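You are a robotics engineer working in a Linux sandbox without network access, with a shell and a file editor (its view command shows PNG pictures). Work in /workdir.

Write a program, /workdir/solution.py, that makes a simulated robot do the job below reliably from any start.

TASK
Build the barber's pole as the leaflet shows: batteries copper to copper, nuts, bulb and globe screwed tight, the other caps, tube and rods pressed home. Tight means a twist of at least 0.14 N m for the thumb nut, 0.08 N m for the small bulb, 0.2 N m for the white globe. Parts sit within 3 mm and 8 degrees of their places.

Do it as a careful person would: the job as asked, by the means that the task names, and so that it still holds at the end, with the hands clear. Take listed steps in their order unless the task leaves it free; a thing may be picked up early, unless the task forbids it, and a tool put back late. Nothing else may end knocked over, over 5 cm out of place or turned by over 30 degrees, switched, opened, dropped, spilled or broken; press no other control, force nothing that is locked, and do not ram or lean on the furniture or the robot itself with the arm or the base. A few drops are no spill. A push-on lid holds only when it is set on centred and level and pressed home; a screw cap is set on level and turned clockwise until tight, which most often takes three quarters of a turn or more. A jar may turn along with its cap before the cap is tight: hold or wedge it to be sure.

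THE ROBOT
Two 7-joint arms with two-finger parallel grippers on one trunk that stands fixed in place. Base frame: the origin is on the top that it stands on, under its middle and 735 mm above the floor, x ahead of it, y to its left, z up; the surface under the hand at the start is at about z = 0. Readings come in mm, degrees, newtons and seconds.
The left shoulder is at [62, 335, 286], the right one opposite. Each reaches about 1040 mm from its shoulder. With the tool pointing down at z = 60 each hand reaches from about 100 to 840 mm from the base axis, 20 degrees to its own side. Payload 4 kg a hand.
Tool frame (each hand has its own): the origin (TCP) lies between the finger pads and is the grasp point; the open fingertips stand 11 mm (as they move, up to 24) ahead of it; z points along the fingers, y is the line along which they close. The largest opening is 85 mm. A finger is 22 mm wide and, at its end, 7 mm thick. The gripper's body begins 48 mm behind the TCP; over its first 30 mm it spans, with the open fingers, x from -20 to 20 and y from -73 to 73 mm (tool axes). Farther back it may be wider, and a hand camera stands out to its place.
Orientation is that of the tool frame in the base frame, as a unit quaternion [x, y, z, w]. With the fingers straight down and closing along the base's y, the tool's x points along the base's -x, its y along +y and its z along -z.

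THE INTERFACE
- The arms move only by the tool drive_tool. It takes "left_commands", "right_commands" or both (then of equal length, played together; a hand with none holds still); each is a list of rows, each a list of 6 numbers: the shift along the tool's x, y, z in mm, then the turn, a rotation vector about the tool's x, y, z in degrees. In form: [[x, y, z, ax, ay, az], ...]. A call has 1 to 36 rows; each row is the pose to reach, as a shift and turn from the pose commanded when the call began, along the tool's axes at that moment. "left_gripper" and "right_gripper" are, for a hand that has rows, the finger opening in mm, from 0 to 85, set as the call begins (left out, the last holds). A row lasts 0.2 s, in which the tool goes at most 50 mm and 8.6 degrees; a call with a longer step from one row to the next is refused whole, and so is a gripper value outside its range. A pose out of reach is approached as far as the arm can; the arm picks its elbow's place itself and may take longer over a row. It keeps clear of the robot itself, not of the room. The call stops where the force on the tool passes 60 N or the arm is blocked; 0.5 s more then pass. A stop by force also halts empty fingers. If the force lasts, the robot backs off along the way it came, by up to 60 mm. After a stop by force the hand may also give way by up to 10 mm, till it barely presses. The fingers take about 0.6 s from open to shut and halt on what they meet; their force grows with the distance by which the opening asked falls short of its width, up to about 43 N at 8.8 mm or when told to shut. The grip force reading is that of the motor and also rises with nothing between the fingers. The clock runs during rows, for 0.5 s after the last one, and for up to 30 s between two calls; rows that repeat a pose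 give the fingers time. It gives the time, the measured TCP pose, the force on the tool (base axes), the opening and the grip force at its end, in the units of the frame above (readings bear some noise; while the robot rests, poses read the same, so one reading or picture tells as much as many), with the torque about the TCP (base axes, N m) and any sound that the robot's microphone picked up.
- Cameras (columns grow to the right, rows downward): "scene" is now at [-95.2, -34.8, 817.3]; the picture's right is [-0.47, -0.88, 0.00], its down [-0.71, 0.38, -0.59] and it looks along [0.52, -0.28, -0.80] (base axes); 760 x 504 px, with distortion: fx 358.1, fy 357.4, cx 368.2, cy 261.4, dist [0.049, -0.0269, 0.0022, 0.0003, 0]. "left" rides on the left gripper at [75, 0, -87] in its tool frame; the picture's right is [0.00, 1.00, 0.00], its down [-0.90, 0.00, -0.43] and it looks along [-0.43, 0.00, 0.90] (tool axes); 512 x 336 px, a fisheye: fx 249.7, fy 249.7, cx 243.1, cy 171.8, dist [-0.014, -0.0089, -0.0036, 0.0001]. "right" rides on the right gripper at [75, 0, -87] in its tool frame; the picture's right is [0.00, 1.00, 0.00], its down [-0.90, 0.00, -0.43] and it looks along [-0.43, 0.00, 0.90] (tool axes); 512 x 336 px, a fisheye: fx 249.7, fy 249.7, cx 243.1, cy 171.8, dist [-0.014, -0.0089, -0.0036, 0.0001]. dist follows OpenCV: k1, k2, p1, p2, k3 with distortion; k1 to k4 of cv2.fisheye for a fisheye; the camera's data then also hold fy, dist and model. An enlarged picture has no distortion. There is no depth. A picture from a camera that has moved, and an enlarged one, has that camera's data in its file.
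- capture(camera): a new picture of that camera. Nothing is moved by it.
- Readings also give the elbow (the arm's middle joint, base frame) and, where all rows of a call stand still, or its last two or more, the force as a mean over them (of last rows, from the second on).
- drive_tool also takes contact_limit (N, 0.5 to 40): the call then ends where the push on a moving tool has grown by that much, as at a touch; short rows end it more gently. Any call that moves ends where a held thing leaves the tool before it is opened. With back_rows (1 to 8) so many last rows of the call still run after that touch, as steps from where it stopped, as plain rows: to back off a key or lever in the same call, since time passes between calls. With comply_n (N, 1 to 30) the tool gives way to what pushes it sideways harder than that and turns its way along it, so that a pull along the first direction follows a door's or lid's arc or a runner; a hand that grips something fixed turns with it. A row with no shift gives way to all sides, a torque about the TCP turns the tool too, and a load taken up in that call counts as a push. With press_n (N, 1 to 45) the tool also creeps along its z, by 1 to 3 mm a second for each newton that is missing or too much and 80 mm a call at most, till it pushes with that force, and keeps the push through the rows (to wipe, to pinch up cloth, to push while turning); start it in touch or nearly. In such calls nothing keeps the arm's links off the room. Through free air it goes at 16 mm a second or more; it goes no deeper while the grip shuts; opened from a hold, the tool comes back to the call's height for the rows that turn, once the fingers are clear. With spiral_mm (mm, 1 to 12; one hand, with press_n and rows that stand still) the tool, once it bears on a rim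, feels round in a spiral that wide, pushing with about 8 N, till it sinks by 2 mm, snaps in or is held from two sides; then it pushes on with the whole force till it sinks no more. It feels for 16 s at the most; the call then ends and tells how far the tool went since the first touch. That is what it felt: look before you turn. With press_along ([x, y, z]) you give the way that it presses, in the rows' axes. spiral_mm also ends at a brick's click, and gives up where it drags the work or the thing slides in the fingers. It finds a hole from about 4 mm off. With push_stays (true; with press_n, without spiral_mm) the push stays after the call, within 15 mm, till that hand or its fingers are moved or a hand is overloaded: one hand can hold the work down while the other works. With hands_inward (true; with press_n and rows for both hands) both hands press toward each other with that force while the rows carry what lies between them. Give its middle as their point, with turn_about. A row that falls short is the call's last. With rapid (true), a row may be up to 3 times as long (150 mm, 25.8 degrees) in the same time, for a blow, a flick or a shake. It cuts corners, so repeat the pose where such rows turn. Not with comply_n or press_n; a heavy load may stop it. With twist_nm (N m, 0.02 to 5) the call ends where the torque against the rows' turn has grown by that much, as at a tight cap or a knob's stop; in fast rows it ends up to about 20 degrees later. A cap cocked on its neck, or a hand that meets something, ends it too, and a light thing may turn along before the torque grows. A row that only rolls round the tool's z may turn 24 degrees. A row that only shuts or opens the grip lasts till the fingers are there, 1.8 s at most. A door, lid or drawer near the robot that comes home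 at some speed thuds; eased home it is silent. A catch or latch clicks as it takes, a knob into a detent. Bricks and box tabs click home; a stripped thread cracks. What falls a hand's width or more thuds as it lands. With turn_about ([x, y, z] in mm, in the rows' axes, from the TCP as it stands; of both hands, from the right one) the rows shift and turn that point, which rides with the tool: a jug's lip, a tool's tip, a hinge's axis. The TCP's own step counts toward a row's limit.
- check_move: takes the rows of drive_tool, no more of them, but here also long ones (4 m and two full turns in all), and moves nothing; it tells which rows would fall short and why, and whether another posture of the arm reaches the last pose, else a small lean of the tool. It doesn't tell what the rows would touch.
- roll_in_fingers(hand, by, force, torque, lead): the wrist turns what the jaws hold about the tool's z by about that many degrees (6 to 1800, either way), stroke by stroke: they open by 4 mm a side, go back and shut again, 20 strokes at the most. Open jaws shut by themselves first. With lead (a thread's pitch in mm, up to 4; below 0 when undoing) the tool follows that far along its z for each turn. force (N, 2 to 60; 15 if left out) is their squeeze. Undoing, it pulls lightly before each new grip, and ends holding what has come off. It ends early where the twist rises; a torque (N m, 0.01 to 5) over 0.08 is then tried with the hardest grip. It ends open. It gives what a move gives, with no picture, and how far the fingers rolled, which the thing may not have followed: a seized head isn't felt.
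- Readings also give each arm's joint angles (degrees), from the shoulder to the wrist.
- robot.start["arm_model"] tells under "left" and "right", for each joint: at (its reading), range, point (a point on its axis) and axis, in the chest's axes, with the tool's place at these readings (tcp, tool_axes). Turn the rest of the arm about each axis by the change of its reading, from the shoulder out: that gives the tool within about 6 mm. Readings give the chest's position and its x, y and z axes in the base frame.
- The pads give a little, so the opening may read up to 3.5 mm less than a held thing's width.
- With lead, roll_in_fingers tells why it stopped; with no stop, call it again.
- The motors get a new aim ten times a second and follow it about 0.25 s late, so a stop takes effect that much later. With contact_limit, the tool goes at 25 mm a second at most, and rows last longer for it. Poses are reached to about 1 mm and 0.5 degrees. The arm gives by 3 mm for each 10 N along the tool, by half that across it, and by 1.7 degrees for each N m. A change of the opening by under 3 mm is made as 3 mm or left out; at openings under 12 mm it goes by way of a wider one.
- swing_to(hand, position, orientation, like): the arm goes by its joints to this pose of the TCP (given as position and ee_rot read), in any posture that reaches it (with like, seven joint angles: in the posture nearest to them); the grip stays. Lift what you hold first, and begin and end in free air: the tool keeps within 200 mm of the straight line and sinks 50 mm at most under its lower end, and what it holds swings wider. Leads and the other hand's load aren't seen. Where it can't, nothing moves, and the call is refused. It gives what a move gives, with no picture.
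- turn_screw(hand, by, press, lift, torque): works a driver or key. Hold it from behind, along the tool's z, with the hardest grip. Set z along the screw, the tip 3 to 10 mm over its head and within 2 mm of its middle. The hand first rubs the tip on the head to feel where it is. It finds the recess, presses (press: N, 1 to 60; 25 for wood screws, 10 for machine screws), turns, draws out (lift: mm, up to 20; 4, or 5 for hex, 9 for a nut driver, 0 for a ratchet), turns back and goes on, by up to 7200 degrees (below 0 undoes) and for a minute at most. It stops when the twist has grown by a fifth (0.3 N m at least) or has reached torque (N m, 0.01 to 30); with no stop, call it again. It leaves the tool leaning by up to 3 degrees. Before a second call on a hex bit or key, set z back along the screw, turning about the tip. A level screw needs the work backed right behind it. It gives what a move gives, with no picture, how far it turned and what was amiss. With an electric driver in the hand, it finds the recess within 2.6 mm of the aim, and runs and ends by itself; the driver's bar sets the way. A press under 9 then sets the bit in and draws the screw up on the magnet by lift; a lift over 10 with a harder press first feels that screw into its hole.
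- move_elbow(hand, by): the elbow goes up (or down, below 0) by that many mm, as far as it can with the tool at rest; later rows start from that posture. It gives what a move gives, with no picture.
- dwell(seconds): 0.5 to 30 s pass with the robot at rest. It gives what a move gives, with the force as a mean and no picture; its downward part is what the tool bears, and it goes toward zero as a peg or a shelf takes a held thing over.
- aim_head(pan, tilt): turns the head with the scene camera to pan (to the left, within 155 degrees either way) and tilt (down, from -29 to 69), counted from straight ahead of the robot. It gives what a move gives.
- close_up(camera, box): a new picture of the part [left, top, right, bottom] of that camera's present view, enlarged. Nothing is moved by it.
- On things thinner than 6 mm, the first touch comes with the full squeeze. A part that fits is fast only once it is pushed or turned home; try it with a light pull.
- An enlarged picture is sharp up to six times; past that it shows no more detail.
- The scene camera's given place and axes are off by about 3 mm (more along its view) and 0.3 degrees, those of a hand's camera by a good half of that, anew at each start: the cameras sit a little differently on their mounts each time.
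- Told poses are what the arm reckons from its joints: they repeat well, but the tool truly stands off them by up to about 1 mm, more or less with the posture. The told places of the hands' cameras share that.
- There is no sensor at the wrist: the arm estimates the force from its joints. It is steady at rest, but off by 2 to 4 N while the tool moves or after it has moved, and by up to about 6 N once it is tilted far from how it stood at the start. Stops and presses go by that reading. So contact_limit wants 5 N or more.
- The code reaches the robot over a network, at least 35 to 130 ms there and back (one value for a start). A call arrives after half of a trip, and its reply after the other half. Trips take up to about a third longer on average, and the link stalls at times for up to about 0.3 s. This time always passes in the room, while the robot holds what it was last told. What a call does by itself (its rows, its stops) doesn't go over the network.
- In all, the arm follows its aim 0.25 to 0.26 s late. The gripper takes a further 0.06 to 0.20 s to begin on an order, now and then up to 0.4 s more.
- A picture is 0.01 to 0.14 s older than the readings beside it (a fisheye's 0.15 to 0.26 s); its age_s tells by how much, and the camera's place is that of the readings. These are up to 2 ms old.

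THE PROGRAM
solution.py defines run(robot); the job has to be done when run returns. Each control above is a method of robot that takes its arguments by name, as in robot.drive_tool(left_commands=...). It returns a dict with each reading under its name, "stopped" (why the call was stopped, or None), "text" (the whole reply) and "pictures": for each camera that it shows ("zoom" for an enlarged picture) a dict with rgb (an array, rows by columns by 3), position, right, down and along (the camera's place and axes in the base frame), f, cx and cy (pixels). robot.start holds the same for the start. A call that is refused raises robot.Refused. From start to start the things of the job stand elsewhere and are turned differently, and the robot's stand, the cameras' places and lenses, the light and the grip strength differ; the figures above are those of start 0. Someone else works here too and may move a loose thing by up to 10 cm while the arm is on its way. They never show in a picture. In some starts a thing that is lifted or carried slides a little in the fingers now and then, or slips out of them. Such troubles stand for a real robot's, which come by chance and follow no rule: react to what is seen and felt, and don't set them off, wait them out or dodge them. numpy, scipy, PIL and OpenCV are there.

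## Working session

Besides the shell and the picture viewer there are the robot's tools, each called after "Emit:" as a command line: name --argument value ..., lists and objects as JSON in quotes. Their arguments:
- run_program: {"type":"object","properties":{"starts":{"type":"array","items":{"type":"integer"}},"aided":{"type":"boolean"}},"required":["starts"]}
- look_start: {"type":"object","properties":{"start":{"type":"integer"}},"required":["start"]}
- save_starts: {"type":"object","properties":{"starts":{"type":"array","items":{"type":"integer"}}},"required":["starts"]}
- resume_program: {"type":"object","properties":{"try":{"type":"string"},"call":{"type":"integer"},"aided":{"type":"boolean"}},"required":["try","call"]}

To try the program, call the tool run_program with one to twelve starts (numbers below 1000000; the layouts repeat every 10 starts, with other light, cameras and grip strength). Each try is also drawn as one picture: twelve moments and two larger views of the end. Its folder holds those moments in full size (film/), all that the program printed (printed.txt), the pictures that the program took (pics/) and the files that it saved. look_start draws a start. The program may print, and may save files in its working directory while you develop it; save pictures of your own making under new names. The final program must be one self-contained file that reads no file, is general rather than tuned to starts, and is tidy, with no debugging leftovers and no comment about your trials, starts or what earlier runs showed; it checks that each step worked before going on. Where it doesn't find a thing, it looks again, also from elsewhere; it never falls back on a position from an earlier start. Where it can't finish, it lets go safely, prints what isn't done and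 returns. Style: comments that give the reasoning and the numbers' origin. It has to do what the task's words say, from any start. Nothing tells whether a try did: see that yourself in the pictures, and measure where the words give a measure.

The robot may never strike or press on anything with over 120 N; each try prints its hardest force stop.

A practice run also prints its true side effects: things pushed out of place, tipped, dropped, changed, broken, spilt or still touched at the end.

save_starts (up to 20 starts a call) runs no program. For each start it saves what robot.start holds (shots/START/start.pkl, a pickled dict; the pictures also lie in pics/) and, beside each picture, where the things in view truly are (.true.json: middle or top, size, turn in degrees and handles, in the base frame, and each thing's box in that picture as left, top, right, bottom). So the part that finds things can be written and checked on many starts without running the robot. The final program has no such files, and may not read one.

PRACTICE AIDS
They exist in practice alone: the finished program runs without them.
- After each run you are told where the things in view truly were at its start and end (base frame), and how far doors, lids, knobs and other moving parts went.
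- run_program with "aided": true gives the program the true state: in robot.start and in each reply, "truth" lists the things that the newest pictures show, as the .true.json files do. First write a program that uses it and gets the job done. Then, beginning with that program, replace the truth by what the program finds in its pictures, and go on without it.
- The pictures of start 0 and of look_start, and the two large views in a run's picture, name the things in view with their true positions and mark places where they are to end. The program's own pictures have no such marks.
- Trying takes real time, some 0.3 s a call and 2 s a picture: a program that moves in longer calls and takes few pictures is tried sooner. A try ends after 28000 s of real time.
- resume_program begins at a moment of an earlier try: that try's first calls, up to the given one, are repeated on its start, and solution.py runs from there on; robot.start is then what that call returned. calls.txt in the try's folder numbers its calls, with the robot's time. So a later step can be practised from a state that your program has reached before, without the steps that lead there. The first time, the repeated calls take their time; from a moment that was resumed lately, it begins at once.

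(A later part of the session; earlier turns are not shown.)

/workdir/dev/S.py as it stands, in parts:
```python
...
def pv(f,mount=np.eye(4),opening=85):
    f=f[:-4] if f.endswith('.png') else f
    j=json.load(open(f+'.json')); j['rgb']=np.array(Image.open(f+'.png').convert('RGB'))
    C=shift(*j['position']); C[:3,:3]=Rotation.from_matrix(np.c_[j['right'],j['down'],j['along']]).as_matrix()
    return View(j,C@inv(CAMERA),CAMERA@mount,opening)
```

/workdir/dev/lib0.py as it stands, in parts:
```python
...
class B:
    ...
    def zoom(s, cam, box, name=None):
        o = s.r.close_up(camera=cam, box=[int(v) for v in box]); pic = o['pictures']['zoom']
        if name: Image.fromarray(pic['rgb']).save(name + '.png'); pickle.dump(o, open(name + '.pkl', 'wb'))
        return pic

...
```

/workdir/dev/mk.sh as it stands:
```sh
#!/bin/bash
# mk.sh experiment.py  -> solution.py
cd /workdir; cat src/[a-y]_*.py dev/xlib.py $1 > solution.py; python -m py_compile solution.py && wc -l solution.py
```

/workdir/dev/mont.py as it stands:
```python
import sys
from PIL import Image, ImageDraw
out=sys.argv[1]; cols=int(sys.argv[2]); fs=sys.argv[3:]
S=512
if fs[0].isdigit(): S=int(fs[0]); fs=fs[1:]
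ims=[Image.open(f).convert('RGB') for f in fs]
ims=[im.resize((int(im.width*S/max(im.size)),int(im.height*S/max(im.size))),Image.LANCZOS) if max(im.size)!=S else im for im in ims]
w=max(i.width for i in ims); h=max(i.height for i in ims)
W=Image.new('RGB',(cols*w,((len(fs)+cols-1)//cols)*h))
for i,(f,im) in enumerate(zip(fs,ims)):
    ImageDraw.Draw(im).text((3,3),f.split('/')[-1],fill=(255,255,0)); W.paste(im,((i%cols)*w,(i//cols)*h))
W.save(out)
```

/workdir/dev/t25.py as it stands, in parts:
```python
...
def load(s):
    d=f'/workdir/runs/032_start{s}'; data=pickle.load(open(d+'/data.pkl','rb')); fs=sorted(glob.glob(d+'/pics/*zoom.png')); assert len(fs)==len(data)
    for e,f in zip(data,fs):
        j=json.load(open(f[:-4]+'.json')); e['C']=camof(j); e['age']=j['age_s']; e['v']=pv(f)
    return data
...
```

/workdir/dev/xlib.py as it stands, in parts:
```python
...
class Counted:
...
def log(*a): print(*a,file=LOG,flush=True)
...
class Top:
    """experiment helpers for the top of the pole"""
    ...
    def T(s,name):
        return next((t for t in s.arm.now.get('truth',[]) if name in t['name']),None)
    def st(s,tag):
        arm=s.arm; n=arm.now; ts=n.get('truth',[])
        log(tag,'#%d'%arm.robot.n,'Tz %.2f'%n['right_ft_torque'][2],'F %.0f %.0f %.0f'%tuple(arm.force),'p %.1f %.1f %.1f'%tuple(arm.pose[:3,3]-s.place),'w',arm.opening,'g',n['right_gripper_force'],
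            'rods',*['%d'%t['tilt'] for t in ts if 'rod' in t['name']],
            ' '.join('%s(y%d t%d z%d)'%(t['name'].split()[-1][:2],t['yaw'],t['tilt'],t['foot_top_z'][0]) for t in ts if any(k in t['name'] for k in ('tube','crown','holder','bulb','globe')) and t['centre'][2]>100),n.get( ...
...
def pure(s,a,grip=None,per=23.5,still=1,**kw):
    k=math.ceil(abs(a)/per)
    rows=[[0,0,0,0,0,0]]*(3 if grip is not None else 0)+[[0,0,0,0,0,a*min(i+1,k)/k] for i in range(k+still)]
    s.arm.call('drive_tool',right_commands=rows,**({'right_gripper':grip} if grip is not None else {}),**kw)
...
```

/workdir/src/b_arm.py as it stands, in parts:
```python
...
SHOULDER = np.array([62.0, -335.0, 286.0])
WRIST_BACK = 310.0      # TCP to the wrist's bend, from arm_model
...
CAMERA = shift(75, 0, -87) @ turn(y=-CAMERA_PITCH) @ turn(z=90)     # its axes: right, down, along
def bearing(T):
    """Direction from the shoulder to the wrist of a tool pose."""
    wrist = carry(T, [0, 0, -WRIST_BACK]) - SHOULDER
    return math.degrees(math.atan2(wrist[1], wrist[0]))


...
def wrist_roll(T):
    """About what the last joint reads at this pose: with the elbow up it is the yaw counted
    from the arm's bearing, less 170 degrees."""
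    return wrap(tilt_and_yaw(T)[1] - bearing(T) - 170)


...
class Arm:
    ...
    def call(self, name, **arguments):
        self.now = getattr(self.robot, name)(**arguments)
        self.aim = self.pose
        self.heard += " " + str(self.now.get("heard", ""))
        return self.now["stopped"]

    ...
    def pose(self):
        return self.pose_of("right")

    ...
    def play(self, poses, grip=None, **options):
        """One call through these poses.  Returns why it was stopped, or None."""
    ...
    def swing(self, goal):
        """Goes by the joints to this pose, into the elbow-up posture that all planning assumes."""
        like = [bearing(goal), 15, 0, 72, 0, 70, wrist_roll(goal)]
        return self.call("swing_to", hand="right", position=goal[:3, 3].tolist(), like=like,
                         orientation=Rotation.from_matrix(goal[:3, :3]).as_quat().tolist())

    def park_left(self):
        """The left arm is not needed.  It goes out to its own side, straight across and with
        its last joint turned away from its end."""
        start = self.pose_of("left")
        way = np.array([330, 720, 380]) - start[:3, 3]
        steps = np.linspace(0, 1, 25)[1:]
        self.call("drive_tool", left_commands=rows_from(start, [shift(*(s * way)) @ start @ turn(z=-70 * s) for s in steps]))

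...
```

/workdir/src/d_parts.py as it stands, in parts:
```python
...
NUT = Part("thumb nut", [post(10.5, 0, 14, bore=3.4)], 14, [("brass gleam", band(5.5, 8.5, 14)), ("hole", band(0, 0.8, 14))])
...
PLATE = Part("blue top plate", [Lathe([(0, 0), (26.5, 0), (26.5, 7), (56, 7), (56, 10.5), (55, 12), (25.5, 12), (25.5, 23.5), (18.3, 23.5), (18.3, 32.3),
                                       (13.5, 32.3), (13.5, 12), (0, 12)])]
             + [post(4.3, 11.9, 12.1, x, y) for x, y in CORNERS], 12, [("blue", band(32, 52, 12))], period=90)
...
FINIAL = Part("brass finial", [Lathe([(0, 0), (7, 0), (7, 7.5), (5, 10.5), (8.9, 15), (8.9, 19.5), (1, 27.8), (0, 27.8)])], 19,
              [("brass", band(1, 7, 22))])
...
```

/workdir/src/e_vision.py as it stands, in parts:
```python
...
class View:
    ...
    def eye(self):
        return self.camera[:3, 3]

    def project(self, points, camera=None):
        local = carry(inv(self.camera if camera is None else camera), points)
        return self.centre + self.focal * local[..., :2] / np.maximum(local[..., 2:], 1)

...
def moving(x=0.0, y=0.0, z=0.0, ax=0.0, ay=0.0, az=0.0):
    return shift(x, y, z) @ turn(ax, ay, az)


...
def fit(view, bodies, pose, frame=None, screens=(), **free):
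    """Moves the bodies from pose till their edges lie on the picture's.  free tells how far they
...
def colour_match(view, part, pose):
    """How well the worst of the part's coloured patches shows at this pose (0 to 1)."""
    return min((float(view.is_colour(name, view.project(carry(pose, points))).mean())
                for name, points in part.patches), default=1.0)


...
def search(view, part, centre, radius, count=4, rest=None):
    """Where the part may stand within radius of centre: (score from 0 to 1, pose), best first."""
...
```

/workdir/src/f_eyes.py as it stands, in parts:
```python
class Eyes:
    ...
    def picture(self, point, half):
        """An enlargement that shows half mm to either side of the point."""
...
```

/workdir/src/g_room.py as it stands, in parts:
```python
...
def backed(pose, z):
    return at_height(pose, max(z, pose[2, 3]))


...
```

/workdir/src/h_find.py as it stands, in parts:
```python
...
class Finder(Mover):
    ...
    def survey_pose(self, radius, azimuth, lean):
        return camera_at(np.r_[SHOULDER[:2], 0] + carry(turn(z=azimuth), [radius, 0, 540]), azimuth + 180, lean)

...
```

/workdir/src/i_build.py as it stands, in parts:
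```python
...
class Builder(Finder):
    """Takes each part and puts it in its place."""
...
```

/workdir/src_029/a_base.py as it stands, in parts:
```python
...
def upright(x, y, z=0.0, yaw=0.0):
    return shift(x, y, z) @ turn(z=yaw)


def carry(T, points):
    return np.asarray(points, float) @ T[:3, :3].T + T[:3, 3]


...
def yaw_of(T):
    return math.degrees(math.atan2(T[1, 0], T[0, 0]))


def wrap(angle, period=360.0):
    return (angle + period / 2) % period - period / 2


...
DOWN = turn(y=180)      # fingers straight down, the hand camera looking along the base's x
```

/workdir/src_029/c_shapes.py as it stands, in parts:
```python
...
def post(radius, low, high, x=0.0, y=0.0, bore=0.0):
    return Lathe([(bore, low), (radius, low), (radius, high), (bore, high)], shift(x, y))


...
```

```bash
cd /workdir; cut -c1-200 runs/040_start61/log.txt | sed 's/ None//; s/ w 22.8//' | head -40
```

```text
open #20 Tz 0.08 F -1 -1 -1 p 0.3 -0.5 -0.3 w 31.6 g 0.1 rods 0 0 0 0 tu(y132 t0 z46) cr(y140 t0 z199) ho(y-9 t0 z211) bu(y-8 t0 z232)   
    mean 0.063 sd 0.060 rel 1.0 [ 0.18  0.07  0.    0.01  0.1  -0.03  0.16  0.05  0.13  0.11  0.04  0.06
  0.    0.06 -0.01  0.08]
g18.5 #38 Tz 0.11 F -0 -2 1 p -0.3 -0.4 -0.3 w 22.4 g 12.5 rods 0 0 0 0 tu(y131 t0 z46) cr(y139 t0 z199) ho(y-169 t1 z211) bu(y-169 t1 z232)   
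    mean 0.136 sd 0.064 rel 0.6 [0.1  0.23 0.01 0.12 0.15 0.16 0.22 0.05 0.05 0.2  0.1  0.1  0.17 0.22
 0.18 0.11]
open #56 Tz 0.04 F -1 -2 -2 p 0.2 -0.1 -0.6 w 32.5 g 0.2 rods 0 0 0 0 tu(y131 t0 z46) cr(y139 t0 z199) ho(y-169 t1 z211) bu(y-169 t1 z232)   
    mean 0.086 sd 0.066 rel 0.0 [ 0.09 -0.01  0.05  0.15  0.13  0.14  0.22 -0.04  0.12  0.05  0.05  0.02
  0.16  0.09  0.12  0.04]
g17 #74 Tz 0.15 F -2 -1 -1 p 0.2 -0.8 -0.2 w 22.4 g 15.4 rods 0 0 0 0 tu(y131 t0 z46) cr(y139 t0 z199) ho(y30 t0 z211) bu(y30 t0 z232)   
    mean 0.119 sd 0.073 rel 0.1 [ 0.19  0.02  0.13  0.14 -0.02  0.01  0.2   0.19  0.24  0.08  0.15  0.11
  0.17  0.09  0.05  0.15]
g17 p8 #80 Tz 0.30 F -5 -2 8 p 0.4 -0.5 -1.6 w 22.4 g 15.8 rods 0 0 0 0 tu(y131 t0 z46) cr(y138 t0 z199) ho(y10 t1 z211) bu(y-4 t1 z231) pop  
    mean 0.190 sd 0.094 rel -10.0 [0.13 0.07 0.26 0.3 ]
g14 p15 #83 Tz 0.14 F -4 -3 13 p 0.5 -0.6 -4.5 g 31.3 rods 0 0 0 0 tu(y130 t0 z46) cr(y138 t0 z199) ho(y-1 t0 z211) bu(y-15 t0 z231) pop, pop, pop, pop  
    mean 0.140 sd 0.000 rel -14.0 [0.14]
clock: 1125.6
left_position: [328.9, 719.5, 379.8]
left_ee_rot: [-0.573, 0.82, -0.001, -0.001]
left_contact_force: [0.7, -0.1, -0.5]
left_ft_torque: [0.18, -0.05, 0.02]
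left_grip_width: 85.2
left_gripper_force: 0.1
left_joint angles: [-37.8, 23.4, 30.0, 65.8, -11.5, 93.8, 175.1]
left_elbow: [191.1, 438.9, 671.0]
right_position: [436.8, -248.1, 275.3]
right_ee_rot: [0.696, 0.718, 0.001, -0.002]
right_contact_force: [-3.5, -2.7, 12.6]
right_ft_torque: [0.56, -0.09, 0.14]
right_grip_width: 22.8
right_gripper_force: 31.3
right_joint angles: [-134.3, -17.6, -131.3, 97.1, -14.2, 71.7, 98.0]
right_elbow: [140.9, -224.0, 684.8]
right joints allow a turn about the tool's z of: [320.0, -80.0]
chest position: [0.1, 0.0, 285.8]
chest axes: [[1.0, 0.0, 0.0002], [0.0, 1.0, -0.0001], [-0.0002, 0.0001, 1.0]]
head pan, tilt: [-14.2, 58.1]
heard: pop, pop, pop, pop
```

```bash
cd /workdir; cat > x/e23.py <<'EOF'
def run(robot):
    np.set_printoptions(suppress=True)
    s=Top(robot); arm=s.arm; b=s.b
    b.eyes.mount=CAMERA@moving(1.74,0.1,1.41,0.06,0.06,0.09)
    P=upright(435.6,-248.2,199,140)
    def look():
        v=b.eyes.picture(carry(P,[0,0,25]),62)
        p,sc=fit(v,PLATE.bodies,P,x=4,y=4,az=4,screens=[post(13.5,12,46),post(12.5,46,90)])
        log('      plate %.2f'%sc,p[:2,3].round(2),'%.2f'%yaw_of(p))
    look()
    def series(tag,grip,n=18,**kw):
        pure(s,wrist_roll(arm.pose)-100,grip=32); T=[]; R=[]
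        arm.call('drive_tool',right_commands=[[0,0,arm.pose[2,3]-s.place[2]+2,0,0,0]]*2)
        pure(s,0.01,grip=grip); look()
        arm.call('drive_tool',right_commands=[[0]*6]*6,**kw); s.st(tag+' pressed'); look()
        for k in range(n):
            pure(s,10,per=10,still=0,**kw); T.append(arm.now['right_ft_torque'][2]); R.append(wrap(s.T('bulb')['yaw']-s.T('holder')['yaw']))
            if arm.now.get('heard'): s.st(' %d'%k)
        s.st(tag); log('    mean %.3f sd %.3f'%(np.mean(T),np.std(T)),'rel',*np.int32(R)); look()
    series('p6',16,press_n=6); series('p12',14,press_n=12); series('p18',12,press_n=18); series('p24',0,press_n=24)
EOF
dev/mk.sh x/e23.py
```

```text
1535 solution.py
```

Emit:
resume_program --try "039_start61" --call 490 --aided true

```text
start 61: the program ran to its end; ended at 1127 s after 102 calls; force stops 0; side effects: pole bulb is still touched; picture: runs/041_start61/film.png
truly, at the start (base frame, mm): iron pole foot middle [436.0, -248.0, 30.0], turned 140.0 degrees; gear motor middle [606.0, -224.0, 24.0], turned 136.0 degrees; round battery middle [649.0, -601.0, 19.0], turned 132.0 degrees; round battery middle [688.0, -566.0, 19.0], turned 132.0 degrees; red pole cover middle [571.0, -430.0, 23.0], turned 119.0 degrees; striped drum middle [293.0, -307.0, 70.0], turned 120.0 degrees; open sign middle [217.0, 137.0, 25.0], turned 126.0 degrees; thumb nut middle [677.0, -270.0, 7.0], turned 168.0 degrees; thumb nut middle [693.0, -326.0, 7.0], turned 125.0 degrees; ribbed switch cap middle [324.0, 94.0, 8.0], turned 123.0 degrees; drive disc middle [763.0, -457.0, 15.0], turned 157.0 degrees; clear tube middle [156.0, -254.0, 80.0], turned 162.0 degrees; guard rod middle [202.0, -74.0, 92.0], turned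 134.0 degrees; guard rod middle [174.0, -45.0, 92.0], turned 134.0 degrees; guard rod middle [146.0, -16.0, 92.0], turned 134.0 degrees; guard rod middle [118.0, 12.0, 92.0], turned 134.0 degrees
truly, at the end (base frame, mm): iron pole foot middle [436.0, -248.0, 30.0], turned 140.0 degrees; red pole cover middle [436.0, -248.0, 37.0], turned 140.0 degrees; striped drum middle [436.0, -247.0, 125.0], turned 120.0 degrees; open sign middle [217.0, 137.0, 25.0], turned 126.0 degrees; thumb nut middle [484.0, -289.0, 53.0], turned 172.0 degrees; thumb nut middle [387.0, -207.0, 53.0], turned 125.0 degrees; ribbed switch cap middle [396.0, -297.0, 54.0], turned 75.0 degrees; clear tube middle [437.0, -247.0, 126.0], turned 103.0 degrees; guard rod middle [446.0, -205.0, 133.0], turned 88.0 degrees; guard rod middle [428.0, -291.0, 132.0], turned 88.0 degrees; guard rod middle [480.0, -257.0, 133.0], turned 58.0 degrees; guard rod middle [394.0, -239.0, 133.0], turned 148.0 degrees; blue crown middle [438.0, -248.0, 215.0], turned 107.0 degrees; lamp holder middle [438.0, -248.0, 227.0], turned 23.0 degrees; small bulb middle [438.0, -249.0, 252.0], turned 10.0 degrees; white globe middle [257.0, 4.0, 35.0], turned 126.0 degrees
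```

```bash
cd /workdir; cut -c1-200 runs/041_start61/log.txt | sed 's/ None//; s/ w 22.8//' | head -60
```

```text
      plate 0.64 [ 436.19 -247.82] 139.74
      plate 0.68 [ 436.27 -247.95] 139.48
p6 pressed #7 Tz 0.07 F -0 -2 5 p 0.7 -0.5 -2.0 w 22.4 g 19.0 rods 0 0 0 0 tu(y132 t0 z46) cr(y140 t0 z199) ho(y-9 t1 z211) bu(y-8 t1 z231)   
      plate 0.68 [ 436.31 -247.89] 139.51
 8 #17 Tz 0.16 F -4 -0 7 p 0.2 -0.5 -2.3 w 22.4 g 19.0 rods 0 0 0 0 tu(y131 t0 z46) cr(y139 t0 z199) ho(y-91 t1 z211) bu(y-98 t1 z231) pop  
 12 #21 Tz 0.10 F -3 0 7 p 0.1 -0.6 -2.3 g 19.3 rods 0 0 0 0 tu(y131 t0 z46) cr(y138 t0 z199) ho(y-131 t1 z211) bu(y-138 t1 z231) pop  
 13 #22 Tz 0.27 F -3 -1 6 p 0.0 -0.6 -2.3 g 19.0 rods 0 0 0 0 tu(y131 t0 z46) cr(y138 t0 z199) ho(y-140 t1 z211) bu(y-148 t1 z231) pop  
 14 #23 Tz 0.03 F -1 -0 6 p 0.3 -0.3 -2.3 g 18.6 rods 1 0 1 1 tu(y129 t0 z46) cr(y137 t0 z199) ho(y-151 t1 z211) bu(y-158 t1 z231) pop, pop  
p6 #26 Tz 0.13 F -2 2 9 p 0.9 -0.3 -2.7 g 18.8 rods 5 5 5 5 tu(y117 t0 z46) cr(y125 t0 z199) ho(y-176 t1 z211) bu(y174 t1 z231)   
    mean 0.141 sd 0.074 rel -4 -4 -7 -7 -7 -7 -7 -7 -7 -7 -7 -7 -7 -8 -7 -10 -10 -10
      plate 0.54 [ 436.84 -247.16] 140.09
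      plate 0.56 [ 436.45 -247.14] 135.56
p12 pressed #32 Tz 0.00 F -4 -1 10 p 0.9 -0.4 -2.0 w 22.4 g 30.9 rods 5 5 5 5 tu(y117 t0 z46) cr(y124 t0 z199) ho(y-177 t1 z211) bu(y174 t1 z231)   
      plate 0.57 [ 437.1  -247.18] 136.90
p12 #51 Tz 0.10 F -0 0 10 p 1.3 -0.1 -2.0 w 22.4 g 31.8 rods 8 7 7 7 tu(y107 t0 z46) cr(y114 t0 z199) ho(y8 t1 z211) bu(y-6 t1 z231)   
    mean 0.142 sd 0.066 rel -14 -14 -14 -14 -14 -14 -14 -14 -14 -14 -14 -14 -14 -14 -14 -14 -14 -14
      plate 0.54 [ 437.38 -247.47] 136.77
      plate 0.52 [ 436.61 -247.92] 139.63
p18 pressed #57 Tz 0.08 F -1 -0 18 p 2.0 -0.4 -2.5 g 28.8 rods 7 7 7 7 tu(y109 t1 z47) cr(y116 t1 z199) ho(y9 t0 z212) bu(y-5 t0 z232)   
      plate 0.52 [ 438.36 -248.01] 137.26
 1 #60 Tz 0.19 F -4 -0 14 p 1.3 -0.7 -3.5 g 28.4 rods 9 8 8 9 tu(y104 t0 z46) cr(y110 t0 z199) ho(y-10 t0 z211) bu(y-23 t0 z231) pop  
p18 #76 Tz 0.18 F -1 -0 18 p 1.2 -0.9 -4.0 g 28.9 rods 10 9 9 9 tu(y104 t0 z46) cr(y107 t0 z199) ho(y-168 t0 z211) bu(y178 t0 z231)   
    mean 0.177 sd 0.067 rel -14 -13 -14 -14 -14 -14 -14 -14 -14 -14 -13 -14 -14 -14 -14 -14 -13 -14
      plate 0.54 [ 437.26 -248.  ] 138.03
      plate 0.50 [ 436.5  -248.38] 143.49
p24 pressed #82 Tz 0.09 F -3 -1 24 p 2.2 -0.3 -3.5 w 22.4 g 31.7 rods 9 8 8 9 tu(y104 t0 z46) cr(y111 t0 z199) ho(y-165 t0 z211) bu(y-179 t0 z231)   
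      plate 0.55 [ 438.65 -247.57] 140.13
p24 #101 Tz 0.24 F -3 1 25 p 1.7 -1.1 -5.2 g 32.0 rods 10 9 10 9 tu(y103 t0 z46) cr(y106 t0 z199) ho(y23 t0 z211) bu(y10 t0 z231)   
    mean 0.191 sd 0.081 rel -13 -14 -14 -13 -13 -14 -14 -14 -14 -14 -14 -13 -14 -14 -14 -14 -14 -13
      plate 0.54 [ 438.09 -248.18] 142.35
```

```bash
cd /workdir; tail -22 runs/034_start62/log.txt | cut -c1-260; tail -8 runs/034_start62/calls.txt; echo; grep stock runs/034_start64/log.txt; tail -25 runs/034_start64/log.txt | cut -c1-220
```

```text
== 11 the guard rod #296 t654
 plan 28 lean 0 rolls 23 -96
  travel 263 [263, 261] 261
 sight 0.61 [-0.5  0.3] -0.1
 plan 23 lean 0 rolls -106 -106
  travel 261 [261, 259] 259
TROUBLE the arm was stopped: stopped in row 20 (right hand): the arm was blocked (upper arm on something outside); the commanded pose is now the measured one [ 77. -62.   6.] T(75 -65 z6 y131 t0)
== 11 the guard rod #302 t672
 plan 24 lean 0 rolls -106 -106
  travel 300 [300, 261] 261
 sight 0.61 [ 0.1 -0. ] 0.0
 plan 23 lean 0 rolls -116 -106
  travel 261 [261, 259] 259
TROUBLE the arm was stopped: stopped in row 22 (right hand): the arm was blocked (forearm on something outside); the commanded pose is now the measured one [ 77. -62.   6.] T(75 -65 z6 y131 t0)
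== 11 the guard rod #307 t685
 plan 24 lean 0 rolls -106 -106
  travel 300 [300, 261] 261
 sight 0.60 [-0.1 -0.1] 0.0
 plan 23 lean 0 rolls -116 -106
  travel 260 [260, 259] 259
TROUBLE the arm was stopped: stopped in row 21 (right hand): the arm was blocked (forearm on something outside); the commanded pose is now the measured one [ 77. -62.   6.] T(75 -65 z6 y131 t0)
GAVE UP the guard rod could not be put in its place
305 682.9 s drive_tool
306 684.1 s drive_tool
307 685.3 s drive_tool
308 691.2 s drive_tool
309 691.3 s close_up
310 696.6 s drive_tool
311 697.8 s drive_tool
312 699.0 s drive_tool

stock 1.25 white globe [273.  79.] 0
stock 1.20 sign [218. 155.] 135
stock 1.13 blue top plate [329. -19.] 37
stock 1.12 switch cap [281. 201.] 0
stock 1.12 striped drum [ 257. -117.] 0
stock 1.10 lamp holder [485. -90.] 0
stock 1.06 bulb [382.  85.] 0
stock 1.03 red cover [ 542. -396.] 126
stock 0.93 motor [ 552. -120.] 124
stock 0.91 clear tube [ 171. -141.] 0
stock 0.90 iron foot [ 411. -200.] 141
stock 0.82 drive disc [ 751. -328.] 0
stock 0.82 guard rod [156.  13.] 0
stock 0.81 battery [ 694. -510.] 130
stock 0.80 thumb nut [ 678. -182.] 0
stock 0.80 guard rod [181. -19.] 0
stock 0.78 battery [ 655. -544.] 130
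stock 0.78 brass finial [ 712. -379.] 0
stock 0.73 guard rod [106.  75.] 0
stock 0.70 guard rod [131.  44.] 0
stock 0.48 thumb nut [436.  58.] 0
  travel 162 [162, 142] 112
 close look thumb nut [(0.15, [437.3, 59.0], 0.0), (0.06, [428.5, 54.4], 0.0)]
  travel 112 [112, 112] 267
  travel 267 [267, 267] 429
  travel 428 [428, 428] 429
  travel 428 [428, 428] 429
  travel 429 [429, 429] 429
  travel 429 [429, 429] 429
  travel 429 [429, 429] 436
  travel 436 [436, 436] 436
  travel 436 [436, 436] 436
  travel 436 [436, 112] 112
 close look thumb nut [(0.19, [437.6, 58.8], 0.0)]
  travel 112 [112, 112] 429
  travel 429 [429, 429] 429
  travel 429 [429, 429] 429
  travel 429 [429, 429] 429
  travel 428 [428, 428] 429
  travel 428 [563] 436
  travel 436 [436, 436] 436
  travel 436 [436, 436] 436
  travel 436 [436, 112] 112
 close look thumb nut [(0.17, [436.8, 58.6], 0.0)]
TROUBLE the thumb nut is nowhere to be seen [436.  58.   0.] T(461 -237 z46 y111 t0)
GAVE UP the thumb nut could not be put in its place
```

```bash
cd /workdir; ls runs/034_start62/film; python - <<'EOF'
import pickle,glob
s=pickle.load(open(sorted(glob.glob('shots/*/start.pkl'))[0],'rb'))
for k,v in s['arm_model']['right'].items(): print(k,v)
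print(s['text'][:1500])
EOF
python - <<'EOF'
import json
L=json.load(open('/workdir/dev/layouts.json'))
for k,v in (L.items() if isinstance(L,dict) else enumerate(L)):
    try: print(k,[(t['name'].split()[-1],t['centre'][:2]) for t in v if 'foot' in t['name'] or 'rod' in t['name']])
    except Exception as e: print(k,str(v)[:300]); break
EOF
```

```text
00_0s.png
01_25s.png
02_78s.png
03_107s.png
04_139s.png
05_178s.png
06_223s.png
07_283s.png
08_369s.png
09_458s.png
10_574s.png
11_699s.png
at [35.7, 7.54, 62.72, 99.73, -6.86, 76.8, -151.73]
range [[-175.0, 175.0], [-126.0, 126.0], [-175.0, 175.0], [2.0, 145.0], [-175.0, 175.0], [-117.0, 117.0], [-175.0, 175.0]]
point [[60.0, -330.0, -128.3], [63.1, -334.4, 0.0], [89.3, -323.4, 208.6], [114.6, -301.7, 416.4], [296.0, -392.5, 368.4], [386.8, -441.4, 344.3], [387.1, -441.4, 176.9]]
axis [[0.0, 0.0, 1.0], [-0.5836, 0.8121, 0.0], [-0.1066, -0.0766, -0.9914], [0.4481, 0.8864, -0.1166], [-0.8568, 0.463, 0.2269], [0.4753, 0.8798, -0.0003], [-0.0013, 0.001, 1.0]]
slides [False, False, False, False, False, False, False]
tcp [387.3, -441.6, 34.8]
tool_axes [[-1.0, 0.0019, -0.0013], [0.0019, 1.0, -0.001], [0.0013, -0.001, -1.0]]
clock: 0.0
left_position: [459.5, -14.2, 359.2]
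left_ee_rot: [0.0, 1.0, 0.001, 0.0]
left_contact_force: [0.0, 0.0, 0.0]
left_ft_torque: [0.0, 0.0, 0.0]
left_grip_width: 85.0
left_gripper_force: 0.0
left_joint angles: [23.8, 34.8, -37.5, 54.6, 20.5, 96.1, 126.3]
left_elbow: [280.2, 240.8, 633.0]
right_position: [387.5, -441.5, 320.8]
right_ee_rot: [0.001, 1.0, -0.001, 0.001]
right_contact_force: [0.0, 0.0, 0.0]
right_ft_torque: [0.0, 0.0, 0.0]
right_grip_width: 85.0
right_gripper_force: 0.1
right_joint angles: [35.7, 7.5, 62.7, 99.7, -6.9, 76.8, -151.7]
right_elbow: [115.1, -301.9, 702.0]
chest position: [0.2, -0.1, 285.8]
chest axes: [[1.0, 0.0002, 0.0], [-0.0002, 1.0, 0.0], [0.0, 0.0, 1.0]]
head pan, tilt: [-28.2, 53.6]
0 [['white globe', 301.5, 46.6, 0], ['striped drum', 285.4, -299.0, 0], ['switch cap', 285.3, 153.9, 0], ['sign', 221.1, 87.9, 123], ['blue top plate', 385.7, -65.9, 48], ['thumb nut', 641.8, -291.2, 0], ['lamp holder', 536.8, -93.1, 0], ['red cover', 575.4, -416.1, 144], ['iron foot', 444.0, -243.3, 
```

```bash
cd /workdir; python dev/mont.py pics/m.png 2 760 runs/034_start62/film/11_699s.png runs/034_start62/pics/000_scene.png; python - <<'EOF'
import json
L=json.load(open('/workdir/dev/layouts.json'))
for k,v in (L.items() if isinstance(L,dict) else enumerate(L)):
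    print(k,[(t[0].split()[-1],round(t[1]),round(t[2])) for t in v if 'foot' in t[0] or 'rod' in t[0] or 'tube' in t[0]])
EOF
```

```text
0 [('foot', 444, -243), ('tube', 217, -217), ('rod', 194, -62), ('rod', 176, -26), ('rod', 159, 10), ('rod', 141, 46)]
1 [('foot', 434, -247), ('tube', 154, -254), ('rod', 144, -17), ('rod', 200, -74), ('rod', 117, 11), ('rod', 172, -46)]
2 [('foot', 418, -206), ('tube', 188, -44), ('rod', 101, -98), ('rod', 128, -125), ('rod', 153, -156), ('rod', 74, -67)]
4 [('tube', 169, -136), ('foot', 413, -194), ('rod', 178, -14), ('rod', 153, 18), ('rod', 128, 49), ('rod', 104, 80)]
5 [('foot', 482, -213), ('tube', 267, -242), ('rod', 163, -158), ('rod', 85, -65), ('rod', 112, -96), ('rod', 138, -126)]
6 [('tube', 226, -79), ('foot', 409, -182), ('rod', 153, 1), ('rod', 180, -29), ('rod', 125, 30), ('rod', 98, 59)]
9 [('foot', 434, -242), ('tube', 250, -109), ('rod', 75, -82), ('rod', 165, -160), ('rod', 107, -108), ('rod', 137, -132)]
3 [('foot', 408, -201), ('tube', 172, -156), ('rod', 147, 27), ('rod', 121, 56), ('rod', 67, 116), ('rod', 94, 87)]
7 [('foot', 371, -172), ('tube', 202, -220), ('rod', 139, 11), ('rod', 110, 40), ('rod', 54, 98), ('rod', 81, 69)]
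8 [('foot', 449, -192), ('tube', 209, -69), ('rod', 86, -92), ('rod', 179, -165), ('rod', 148, -140), ('rod', 119, -115)]
```

View /workdir/pics/m.png

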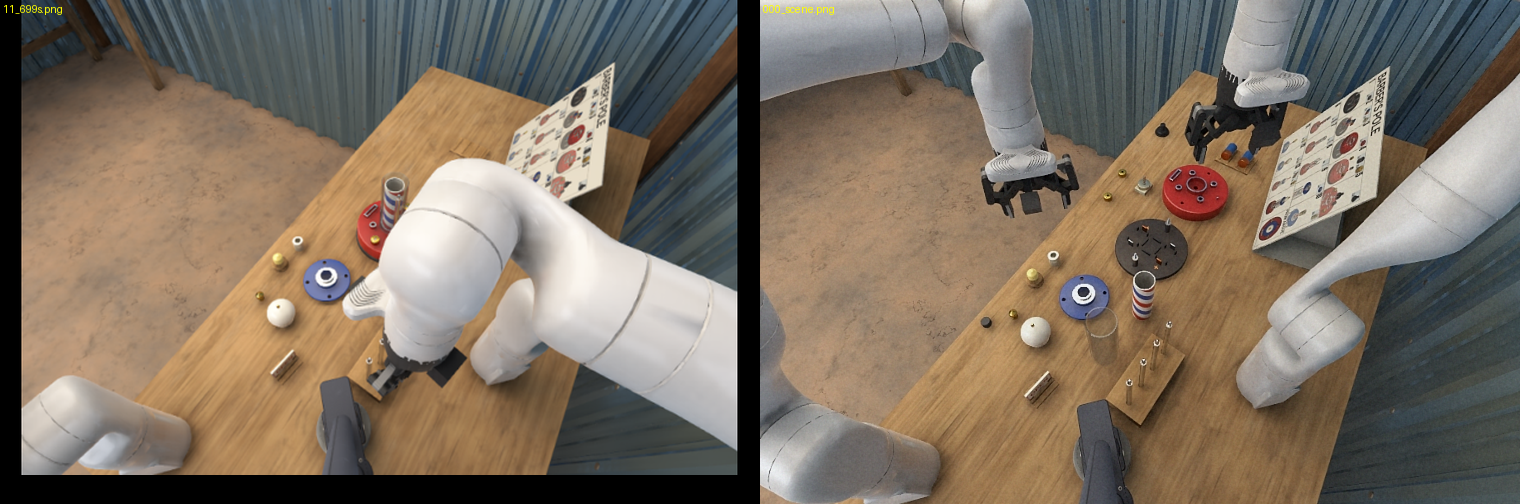

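```bash
cd /workdir; cat >> dev/xlib.py <<'EOF'
def swing_of(arm):
    w=carry(arm.pose,[0,0,-WRIST_BACK])-SHOULDER; e=np.array(arm.now['right_elbow'])-SHOULDER
    w/=np.linalg.norm(w); up=np.array([0,0,1.])-w[2]*w; up/=np.linalg.norm(up)
    return math.degrees(math.atan2(e@np.cross(up,w),e@up))
def jl(arm,tag=''):
    log(' J',tag,'#%d'%arm.robot.n,*np.int32(arm.pose[:3,3]),'roll %.0f'%wrist_roll(arm.pose),'swing %.0f'%swing_of(arm),'j',*np.int32(arm.now['right_joint angles']),'e',*np.int32(arm.now['right_elbow']),arm.now['stopped'] or '')
EOF
cat > x/e25.py <<'EOF'
def run(robot):
    b=Builder(Counted(robot)); arm=b.arm
    arm.park_left(); arm.go(backed(arm.aim, 400)); jl(arm,'up'); arm.swing(b.survey_pose(*b.SURVEY[0])); jl(arm,'swung')
    def at(x,y,z,roll):
        T=upright(x,y,z)@DOWN; return upright(x,y,z,bearing(T)+170+roll)@DOWN
    def go(tag,*a,**k): arm.go(at(*a),**k); jl(arm,tag)
    go('w',430,-230,280,0)
    for r in (-120,0,120,0): go('w',430,-230,280,r)
    for k in range(3): arm.play([arm.aim]*10); jl(arm,'still')
    for r in (-120,120,-120,0): arm.call('drive_tool',right_commands=[[0,0,0,0,0,(wrist_roll(arm.pose)-r)*(i+1)/11] for i in range(11)]); jl(arm,'pure')
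    go('far',700,-400,250,60); go('w',430,-230,280,-60); go('n',200,-120,280,-60); go('w',430,-230,280,60); go('n',200,-120,280,60); go('n',120,-90,280,0)
    arm.call('move_elbow',hand='right',by=200); jl(arm,'elbow up')
    go('n',120,-90,280,-60); arm.call('move_elbow',hand='right',by=200); jl(arm,'elbow up')
    go('n',120,-90,280,60); go('w',430,-230,280,0); arm.call('move_elbow',hand='right',by=200); jl(arm,'elbow up')
    go('l',300,100,280,-100); go('w',430,-230,280,0); go('tube',170,-250,280,0); go('w',430,-230,280,0)
    t=arm.now['clock']; arm.swing(arm.pose); jl(arm,'swing %.1f'%(arm.now['clock']-t))
    arm.call('aim_head',pan=-110,tilt=45); arm.call('capture',camera='scene')
EOF
dev/mk.sh x/e25.py
```

```text
1538 solution.py
```

Emit:
run_program --starts '[62]'

```text
start 62: the program crashed; ended at 101 s after 34 calls; force stops 0; side effects: none; picture: runs/042_start62/film.png
truly, at the start (base frame, mm): iron pole foot middle [416.0, -204.0, 30.0], turned 128.0 degrees; gear motor middle [612.0, -236.0, 24.0], turned 131.0 degrees; round battery middle [635.0, -534.0, 19.0], turned 132.0 degrees; round battery middle [674.0, -499.0, 19.0], turned 132.0 degrees; red pole cover middle [556.0, -360.0, 23.0], turned 129.0 degrees; striped drum middle [263.0, -141.0, 70.0], turned 141.0 degrees; open sign middle [145.0, 96.0, 25.0], turned 127.0 degrees; thumb nut middle [600.0, -135.0, 7.0], turned 118.0 degrees; thumb nut middle [674.0, -192.0, 7.0], turned 142.0 degrees; ribbed switch cap middle [312.0, 192.0, 8.0], turned 158.0 degrees; drive disc middle [816.0, -346.0, 15.0], turned 152.0 degrees; clear tube middle [190.0, -42.0, 80.0], turned 138.0 degrees; guard rod middle [154.0, -156.0, 92.0], turned 131.0 degrees; guard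 rod middle [127.0, -125.0, 92.0], turned 131.0 degrees; guard rod middle [101.0, -95.0, 92.0], turned 131.0 degrees; guard rod middle [75.0, -65.0, 92.0], turned 131.0 degrees
truly, at the end (base frame, mm): iron pole foot middle [416.0, -204.0, 30.0], turned 128.0 degrees; gear motor middle [612.0, -236.0, 24.0], turned 131.0 degrees; round battery middle [635.0, -534.0, 19.0], turned 132.0 degrees; round battery middle [674.0, -499.0, 19.0], turned 132.0 degrees; red pole cover middle [556.0, -360.0, 23.0], turned 129.0 degrees; striped drum middle [263.0, -141.0, 70.0], turned 141.0 degrees; open sign middle [145.0, 96.0, 25.0], turned 127.0 degrees; thumb nut middle [600.0, -135.0, 7.0], turned 118.0 degrees; thumb nut middle [674.0, -192.0, 7.0], turned 142.0 degrees; ribbed switch cap middle [312.0, 192.0, 8.0], turned 158.0 degrees; drive disc middle [816.0, -346.0, 15.0], turned 152.0 degrees; clear tube middle [190.0, -42.0, 80.0], turned 138.0 degrees; guard rod middle [154.0, -156.0, 92.0], turned 131.0 degrees; guard rod middle [127.0, -125.0, 92.0], turned 131.0 degrees; guard rod middle [101.0, -95.0, 92.0], turned 131.0 degrees; guard rod middle [75.0, -65.0, 92.0], turned 131.0 degrees
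Traceback (most recent call last):
  File "solution.py", line 1538, in run
    arm.call('aim_head',pan=-110,tilt=45); arm.call('capture',camera='scene')
                                           ~~~~~~~~^^^^^^^^^^^^^^^^^^^^^^^^^^
  File "solution.py", line 154, in call
    self.aim = self.pose
               ^^^^^^^^^
  File "solution.py", line 165, in pose
    return self.pose_of("right")
           ~~~~~~~~~~~~^^^^^^^^^
  File "solution.py", line 159, in pose_of
    T = shift(*self.now[hand + "_position"])
               ~~~~~~~~^^^^^^^^^^^^^^^^^^^^
KeyError: 'right_position'
```

```bash
cd /workdir; cut -c1-170 runs/042_start62/log.txt; ls runs/042_start62/pics
```

```text
 J up #2 352 -294 400 roll -178 swing -49 j 109 -29 63 93 26 99 135 e 136 -519 653 
 J swung #3 559 -516 429 roll 10 swing 1 j -17 11 4 76 -1 66 1 e 141 -361 698 
 J w #4 430 -230 278 roll -0 swing -3 j 6 12 -10 97 3 69 -12 e 151 -325 697 
 J w #5 429 -230 279 roll -120 swing 1 j 20 11 6 98 -1 69 -127 e 142 -306 698 
 J w #6 430 -230 280 roll -0 swing -3 j 6 12 -10 97 2 70 -11 e 151 -323 697 
 J w #7 430 -230 279 roll 120 swing -10 j -10 14 -31 97 8 70 102 e 160 -353 694 
 J w #8 429 -230 280 roll 0 swing -4 j 5 12 -11 97 2 70 -11 e 150 -327 697 
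 J still #9 430 -230 280 roll 0 swing -3 j 5 12 -11 97 2 70 -11 e 150 -327 697 
 J still #10 430 -230 280 roll 0 swing -3 j 5 12 -11 97 2 70 -11 e 150 -327 697 
 J still #11 430 -230 280 roll 0 swing -3 j 5 12 -11 97 2 70 -11 e 150 -327 697 
 J pure #12 429 -230 280 roll -120 swing 1 j 19 11 5 98 -1 69 -128 e 143 -307 697 
 J pure #13 430 -230 280 roll 120 swing -57 j -36 42 -93 96 42 87 65 e 278 -507 598 
 J pure #14 429 -229 279 roll -120 swing 45 j 72 32 90 99 -33 82 -91 e 142 -113 637 
 J pure #15 430 -229 280 roll 1 swing 18 j 57 16 56 99 -14 72 8 e 132 -229 687 
 J far #16 698 -401 250 roll 60 swing 31 j 4 53 38 36 -30 95 61 e 400 -311 532 
 J w #17 429 -229 278 roll -61 swing 32 j 70 24 78 100 -24 75 -41 e 131 -165 667 
 J n #18 199 -120 278 roll -60 swing -11 j 111 -10 47 118 8 68 -80 e 92 -394 700 
 J w #19 430 -229 279 roll 60 swing -55 j 138 -41 84 99 41 86 7 e 273 -502 604 
 J n #20 200 -119 278 roll 60 swing -45 j 152 -31 63 118 28 79 7 e 257 -421 647 
 J n #21 120 -89 279 roll -0 swing -18 j 143 -14 54 118 12 70 -27 e 145 -383 694 
 J elbow up #22 120 -89 279 roll 0 swing -14 j 133 -11 48 118 9 69 -22 e 122 -383 699 
 J n #23 120 -89 280 roll -60 swing -9 j 119 -9 37 118 6 68 -77 e 99 -384 700 
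 J elbow up #24 120 -89 280 roll -60 swing -9 j 119 -9 37 118 6 68 -77 e 99 -384 700 
 J n #25 119 -90 279 roll 60 swing -23 j 149 -17 57 119 15 71 28 e 169 -384 689 
 J w #26 429 -230 279 roll 0 swing -22 j 143 -20 113 99 19 72 -28 e 184 -406 681 
 J elbow up #27 429 -229 280 roll 0 swing -4 j 169 -12 152 99 6 69 -12 e 149 -328 697 
 J l #28 350 -26 279 roll -65 swing -50 j 175 -39 94 93 39 84 -112 e 325 -339 613 
 J w #29 430 -230 279 roll 0 swing -73 j 142 -52 73 99 49 96 -63 e 327 -526 546 
 J tube #30 169 -251 279 roll -1 swing -68 j 129 -44 33 129 23 90 -75 e 248 -553 589 
 J w #31 430 -229 278 roll 0 swing -73 j 142 -52 74 99 49 96 -63 e 328 -522 546 
 J swing 7.3 #32 430 -229 278 roll -0 swing -7 j -2 13 -22 97 5 70 -14 e 159 -340 695 
000_left.json
000_left.png
000_right.json
000_right.png
000_scene.json
000_scene.png
049_scene.json
049_scene.png
```

View /workdir/runs/042_start62/pics/049_scene.png

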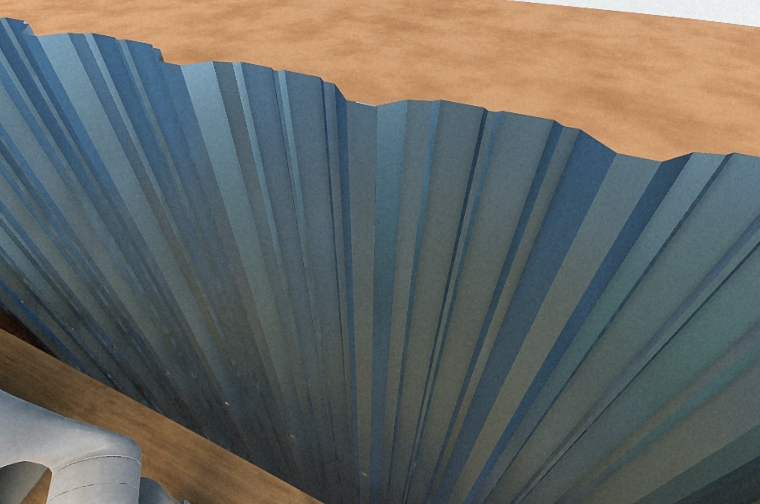

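```bash
cd /workdir; cat runs/042_start62/pics/049_scene.json; cat dev/fake.py
```

```text
{"position": [-187.9, -76.4, 828.8], "right": [-0.9397, 0.342, 0.0], "down": [0.2419, 0.6646, -0.7069], "along": [-0.2418, -0.6643, -0.7073], "f": 398.0, "cx": 368.2, "cy": 261.4, "fy": 397.1, "dist": [0.049, -0.0269, 0.0022, 0.0003, 0], "model": "radial", "age_s": 0.031}from S import *
import S
G=vars(S)
LOGS=[]
def log(*a): LOGS.append(' '.join(map(str,a)))
def rep(*a): pass
def tru(*a): return ''
def snd(*a): return ""
G.update(zoomtruth=rep,snd=snd,log=log,rep=rep,tru=tru,NAMES={p:p.name for p in KIT})
PARTS={p.name:p for p in KIT}
class Fake:
    class Refused(Exception): pass
    def __init__(s,layout):
        s.start=pickle.load(open(f'/workdir/shots/{layout}/start.pkl','rb')); s.now=dict(s.start); s.n=0
        s.T=shift(*s.now['right_position']); s.T[:3,:3]=Rotation.from_quat(s.now['right_ee_rot']).as_matrix(); s.w=85; s.t=0; s.b=None; s.worst={}; s.label=''; s.high=0
    def reply(s,**k):
        s.n+=1; s.now=dict(s.now,right_position=s.T[:3,3].tolist(),right_ee_rot=Rotation.from_matrix(s.T[:3,:3]).as_quat().tolist(),right_grip_width=s.w,stopped=None,clock=s.t,heard='',text=''); s.now.update(k); return s.now
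    def drive_tool(s,right_commands=None,left_commands=None,right_gripper=None,**k):
        if right_commands is None: return s.reply()
        assert len(right_commands)<=36
        if right_gripper is not None:
            s.w=right_gripper
            for t in s.b.things:
                if t.part in HOLDS:
                    h=HOLDS[t.part]; pose=s.T@t.held if t.held is not None else t.pose
                    if np.linalg.norm(carry(pose,[0,0,h.tips])-carry(s.T,[0,0,tip_reach(h.width)]))<12: s.w=max(s.w,h.width)
        last=np.eye(4); T0=s.T
        for r in right_commands:
            M=moving(*r); d=inv(last)@M; rv=rotvec(d); last=M
            assert np.linalg.norm(d[:3,3])<=50.01,d
            assert np.linalg.norm(rv)<=8.61 or (np.linalg.norm(rv[:2])<.1 and abs(rv[2])<=24),rv
            s.T=T0@M; s.t+=0.2 if 'contact_limit' not in k else max(.2,np.linalg.norm(d[:3,3])/25)
            if not reachable(s.T) and s.label and not 145<=abs(wrist_roll(s.T))<150: s.worst[s.label+' unreach']=1; log('    UNREACH',s.T[:3,3].round(),'roll %.0f'%wrist_roll(s.T),'span %.0f'%np.linalg.norm(carry(s.T,[0,0,-WRIST_BACK])-SHOULDER))
            if np.linalg.norm(d[:3,3])>9 and s.b.things:
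                near=[t for t in s.b.things if t.held is None and apart(t.pose,s.T)<12 and not t.built]
                g=s.b.gap([s.T],s.w,s.b.obstacles(*near)); s.worst[s.label]=min(s.worst.get(s.label,99),g)
                if g<4.5: log('    TIGHT %.1f'%g,s.T[:3,3].round(),'w %.0f'%s.w,bool(s.b.carried),[t.part.name for t in s.b.things if t.held is None and t not in near and s.b.gap([s.T],s.w,carry(t.pose,t.part.cloud))<4.5])
        s.t+=0.5
        return s.reply(heard='pop snap' if 'press_n' in k else '')
    def swing_to(s,hand,position,orientation,like):
        s.T=shift(*position); s.T[:3,:3]=Rotation.from_quat(orientation).as_matrix(); return s.reply()
    def roll_in_fingers(s,**k): s.t+=8; return s.reply(stopped='the twist at the wrist rose to the torque asked for',**{'fingers rolled':5})
class V:
    def __init__(s,eye): s.eye=eye
def play(layout,lay):
    G.update(fit=lambda v,b,p,**k:(p,.9),fit_mount=lambda v,b,p:(CAMERA,p))
    Eyes.picture=lambda s,p,h:V((s.arm.pose@CAMERA)[:3,3])
    def search(v,part,centre,radius,count=4,rest=None):
        return [(0.9,upright(x,y,part.rest,w)) for n,x,y,w in lay if n==part.name and math.hypot(x-centre[0],y-centre[1])<radius]
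    G['search']=search
    r=Fake(layout); b=Builder(r); r.b=b; b.get_ready()
    for k,seat in enumerate(SEATS):
        r.label='%d'%k; b.step(seat)
    return r
if __name__=='__main__':
    L=json.load(open('layouts.json'))
    for l in sys.argv[1:]:
        t=time.time(); LOGS.clear()
        try:
            r=play(int(l),L[l]); print(l,'cpu %.0f sim %.0f calls %d'%(time.time()-t,r.t,r.n),{k:round(v) for k,v in r.worst.items() if v<9})
        except Trouble as x: print(l,'TROUBLE',x)
        print('   ',' | '.join(s.strip() for s in LOGS if s.startswith(' rolls') or (s.startswith(' plan') and (' lean 0' not in s or int(s.split()[1])>45))))
        open(f'/tmp/fake{l}.log','w').write('\n'.join(LOGS))
```

```bash
cd /workdir; cat dev/S.py; cat > dev/t28.py <<'EOF'
from S import *
import glob,sys
from PIL import Image
run=sys.argv[1]; pts=[tuple(map(float,a.split(','))) for a in sys.argv[2:]]
ims=[]
for f in sorted(glob.glob(f'/workdir/runs/{run}/pics/*zoom.png'))[:8]:
    v=pv(f)
    for p in pts:
        uv=v.project(np.array([[*p,10]]))[0]
        if np.all(uv>20) and np.all(uv<v.size-20):
            out=[]
            for part in (NUT,FINIAL):
                r=search(v,part,np.array(p),12,2); out.append('%s %s'%(part.name[-6:],[(round(s,2),round(colour_match(v,part,T),2)) for s,T in r[:1]]))
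            print(f[-12:],p,'off %.0f'%np.linalg.norm(v.eye[:2]-p),*out)
            u,w=np.int32(uv); ims.append(cv2.resize(v.rgb[w-20:w+20,u-20:u+20],(200,200),interpolation=cv2.INTER_CUBIC))
Image.fromarray(np.hstack(ims)).save('/workdir/pics/m.png')
EOF
cd dev; python t28.py 034_start64 713,-379 436,58 678,-182
```

```text
import glob,sys,pickle,json,time,os
sys.path.insert(0,'/workdir/dev')
for _f in sorted(glob.glob('/workdir/src/[a-y]_*.py')): exec(compile(open(_f).read(),_f,'exec'))
from PIL import Image
from meas import tile
TN={'iron pole foot':FOOT,'gear motor':MOTOR,'round battery':BATTERY,'red pole cover':COVER,'striped drum':DRUM,'open sign':SIGN,'thumb nut':NUT,'ribbed switch cap':KNOB,'drive disc':DISC,'clear tube':TUBE,'guard rod':ROD}
def truth(s):
    return [(TN[t['name']],np.array(t['centre']),t['yaw']) for t in json.load(open(f'/workdir/shots/{s%10}/pics/000_scene.true.json'))['things']]
def zl(f,mount=np.eye(4)):
    return View(pickle.load(open(f,'rb'))['pictures']['zoom'],mount)
def draw(view,bodies,pose,im=None,S=1,screens=()):
    if im is None: im=cv2.resize(view.rgb,None,fx=S,fy=S,interpolation=cv2.INTER_CUBIC)
    P,D=seen_edges(bodies,carry(inv(pose),view.eye),max(3*view.pixel(pose[:3,3]),.8),list(screens)+view.fingers(pose))
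    for u in view.project(carry(pose,P)): cv2.circle(im,(int(((u[0]+.5)*S-.5)*16),int(((u[1]+.5)*S-.5)*16)),10,(0,255,0),-1,cv2.LINE_AA,4)
    return im
def pv(f,mount=np.eye(4),opening=85):
    f=f[:-4] if f.endswith('.png') else f
    j=json.load(open(f+'.json')); j['rgb']=np.array(Image.open(f+'.png').convert('RGB'))
    C=shift(*j['position']); C[:3,:3]=Rotation.from_matrix(np.c_[j['right'],j['down'],j['along']]).as_matrix()
    return View(j,C@inv(CAMERA),CAMERA@mount,opening)
007_zoom.png (713.0, -379.0) off 193 mb nut [(0.44, 0.57)] finial [(0.2, 0.52)]
009_zoom.png (713.0, -379.0) off 133 mb nut [(0.58, 1.0)] finial [(0.69, 0.95)]
009_zoom.png (678.0, -182.0) off 119 mb nut [(0.53, 0.73)] finial [(0.23, 0.11)]
012_zoom.png (436.0, 58.0) off 157 mb nut [(0.39, 0.91)] finial [(0.61, 1.0)]
012_zoom.png (678.0, -182.0) off 184 mb nut [(0.58, 0.96)] finial [(0.59, 0.9)]
015_zoom.png (436.0, 58.0) off 86 mb nut [(0.22, 0.5)] finial [(0.41, 0.6)]
```

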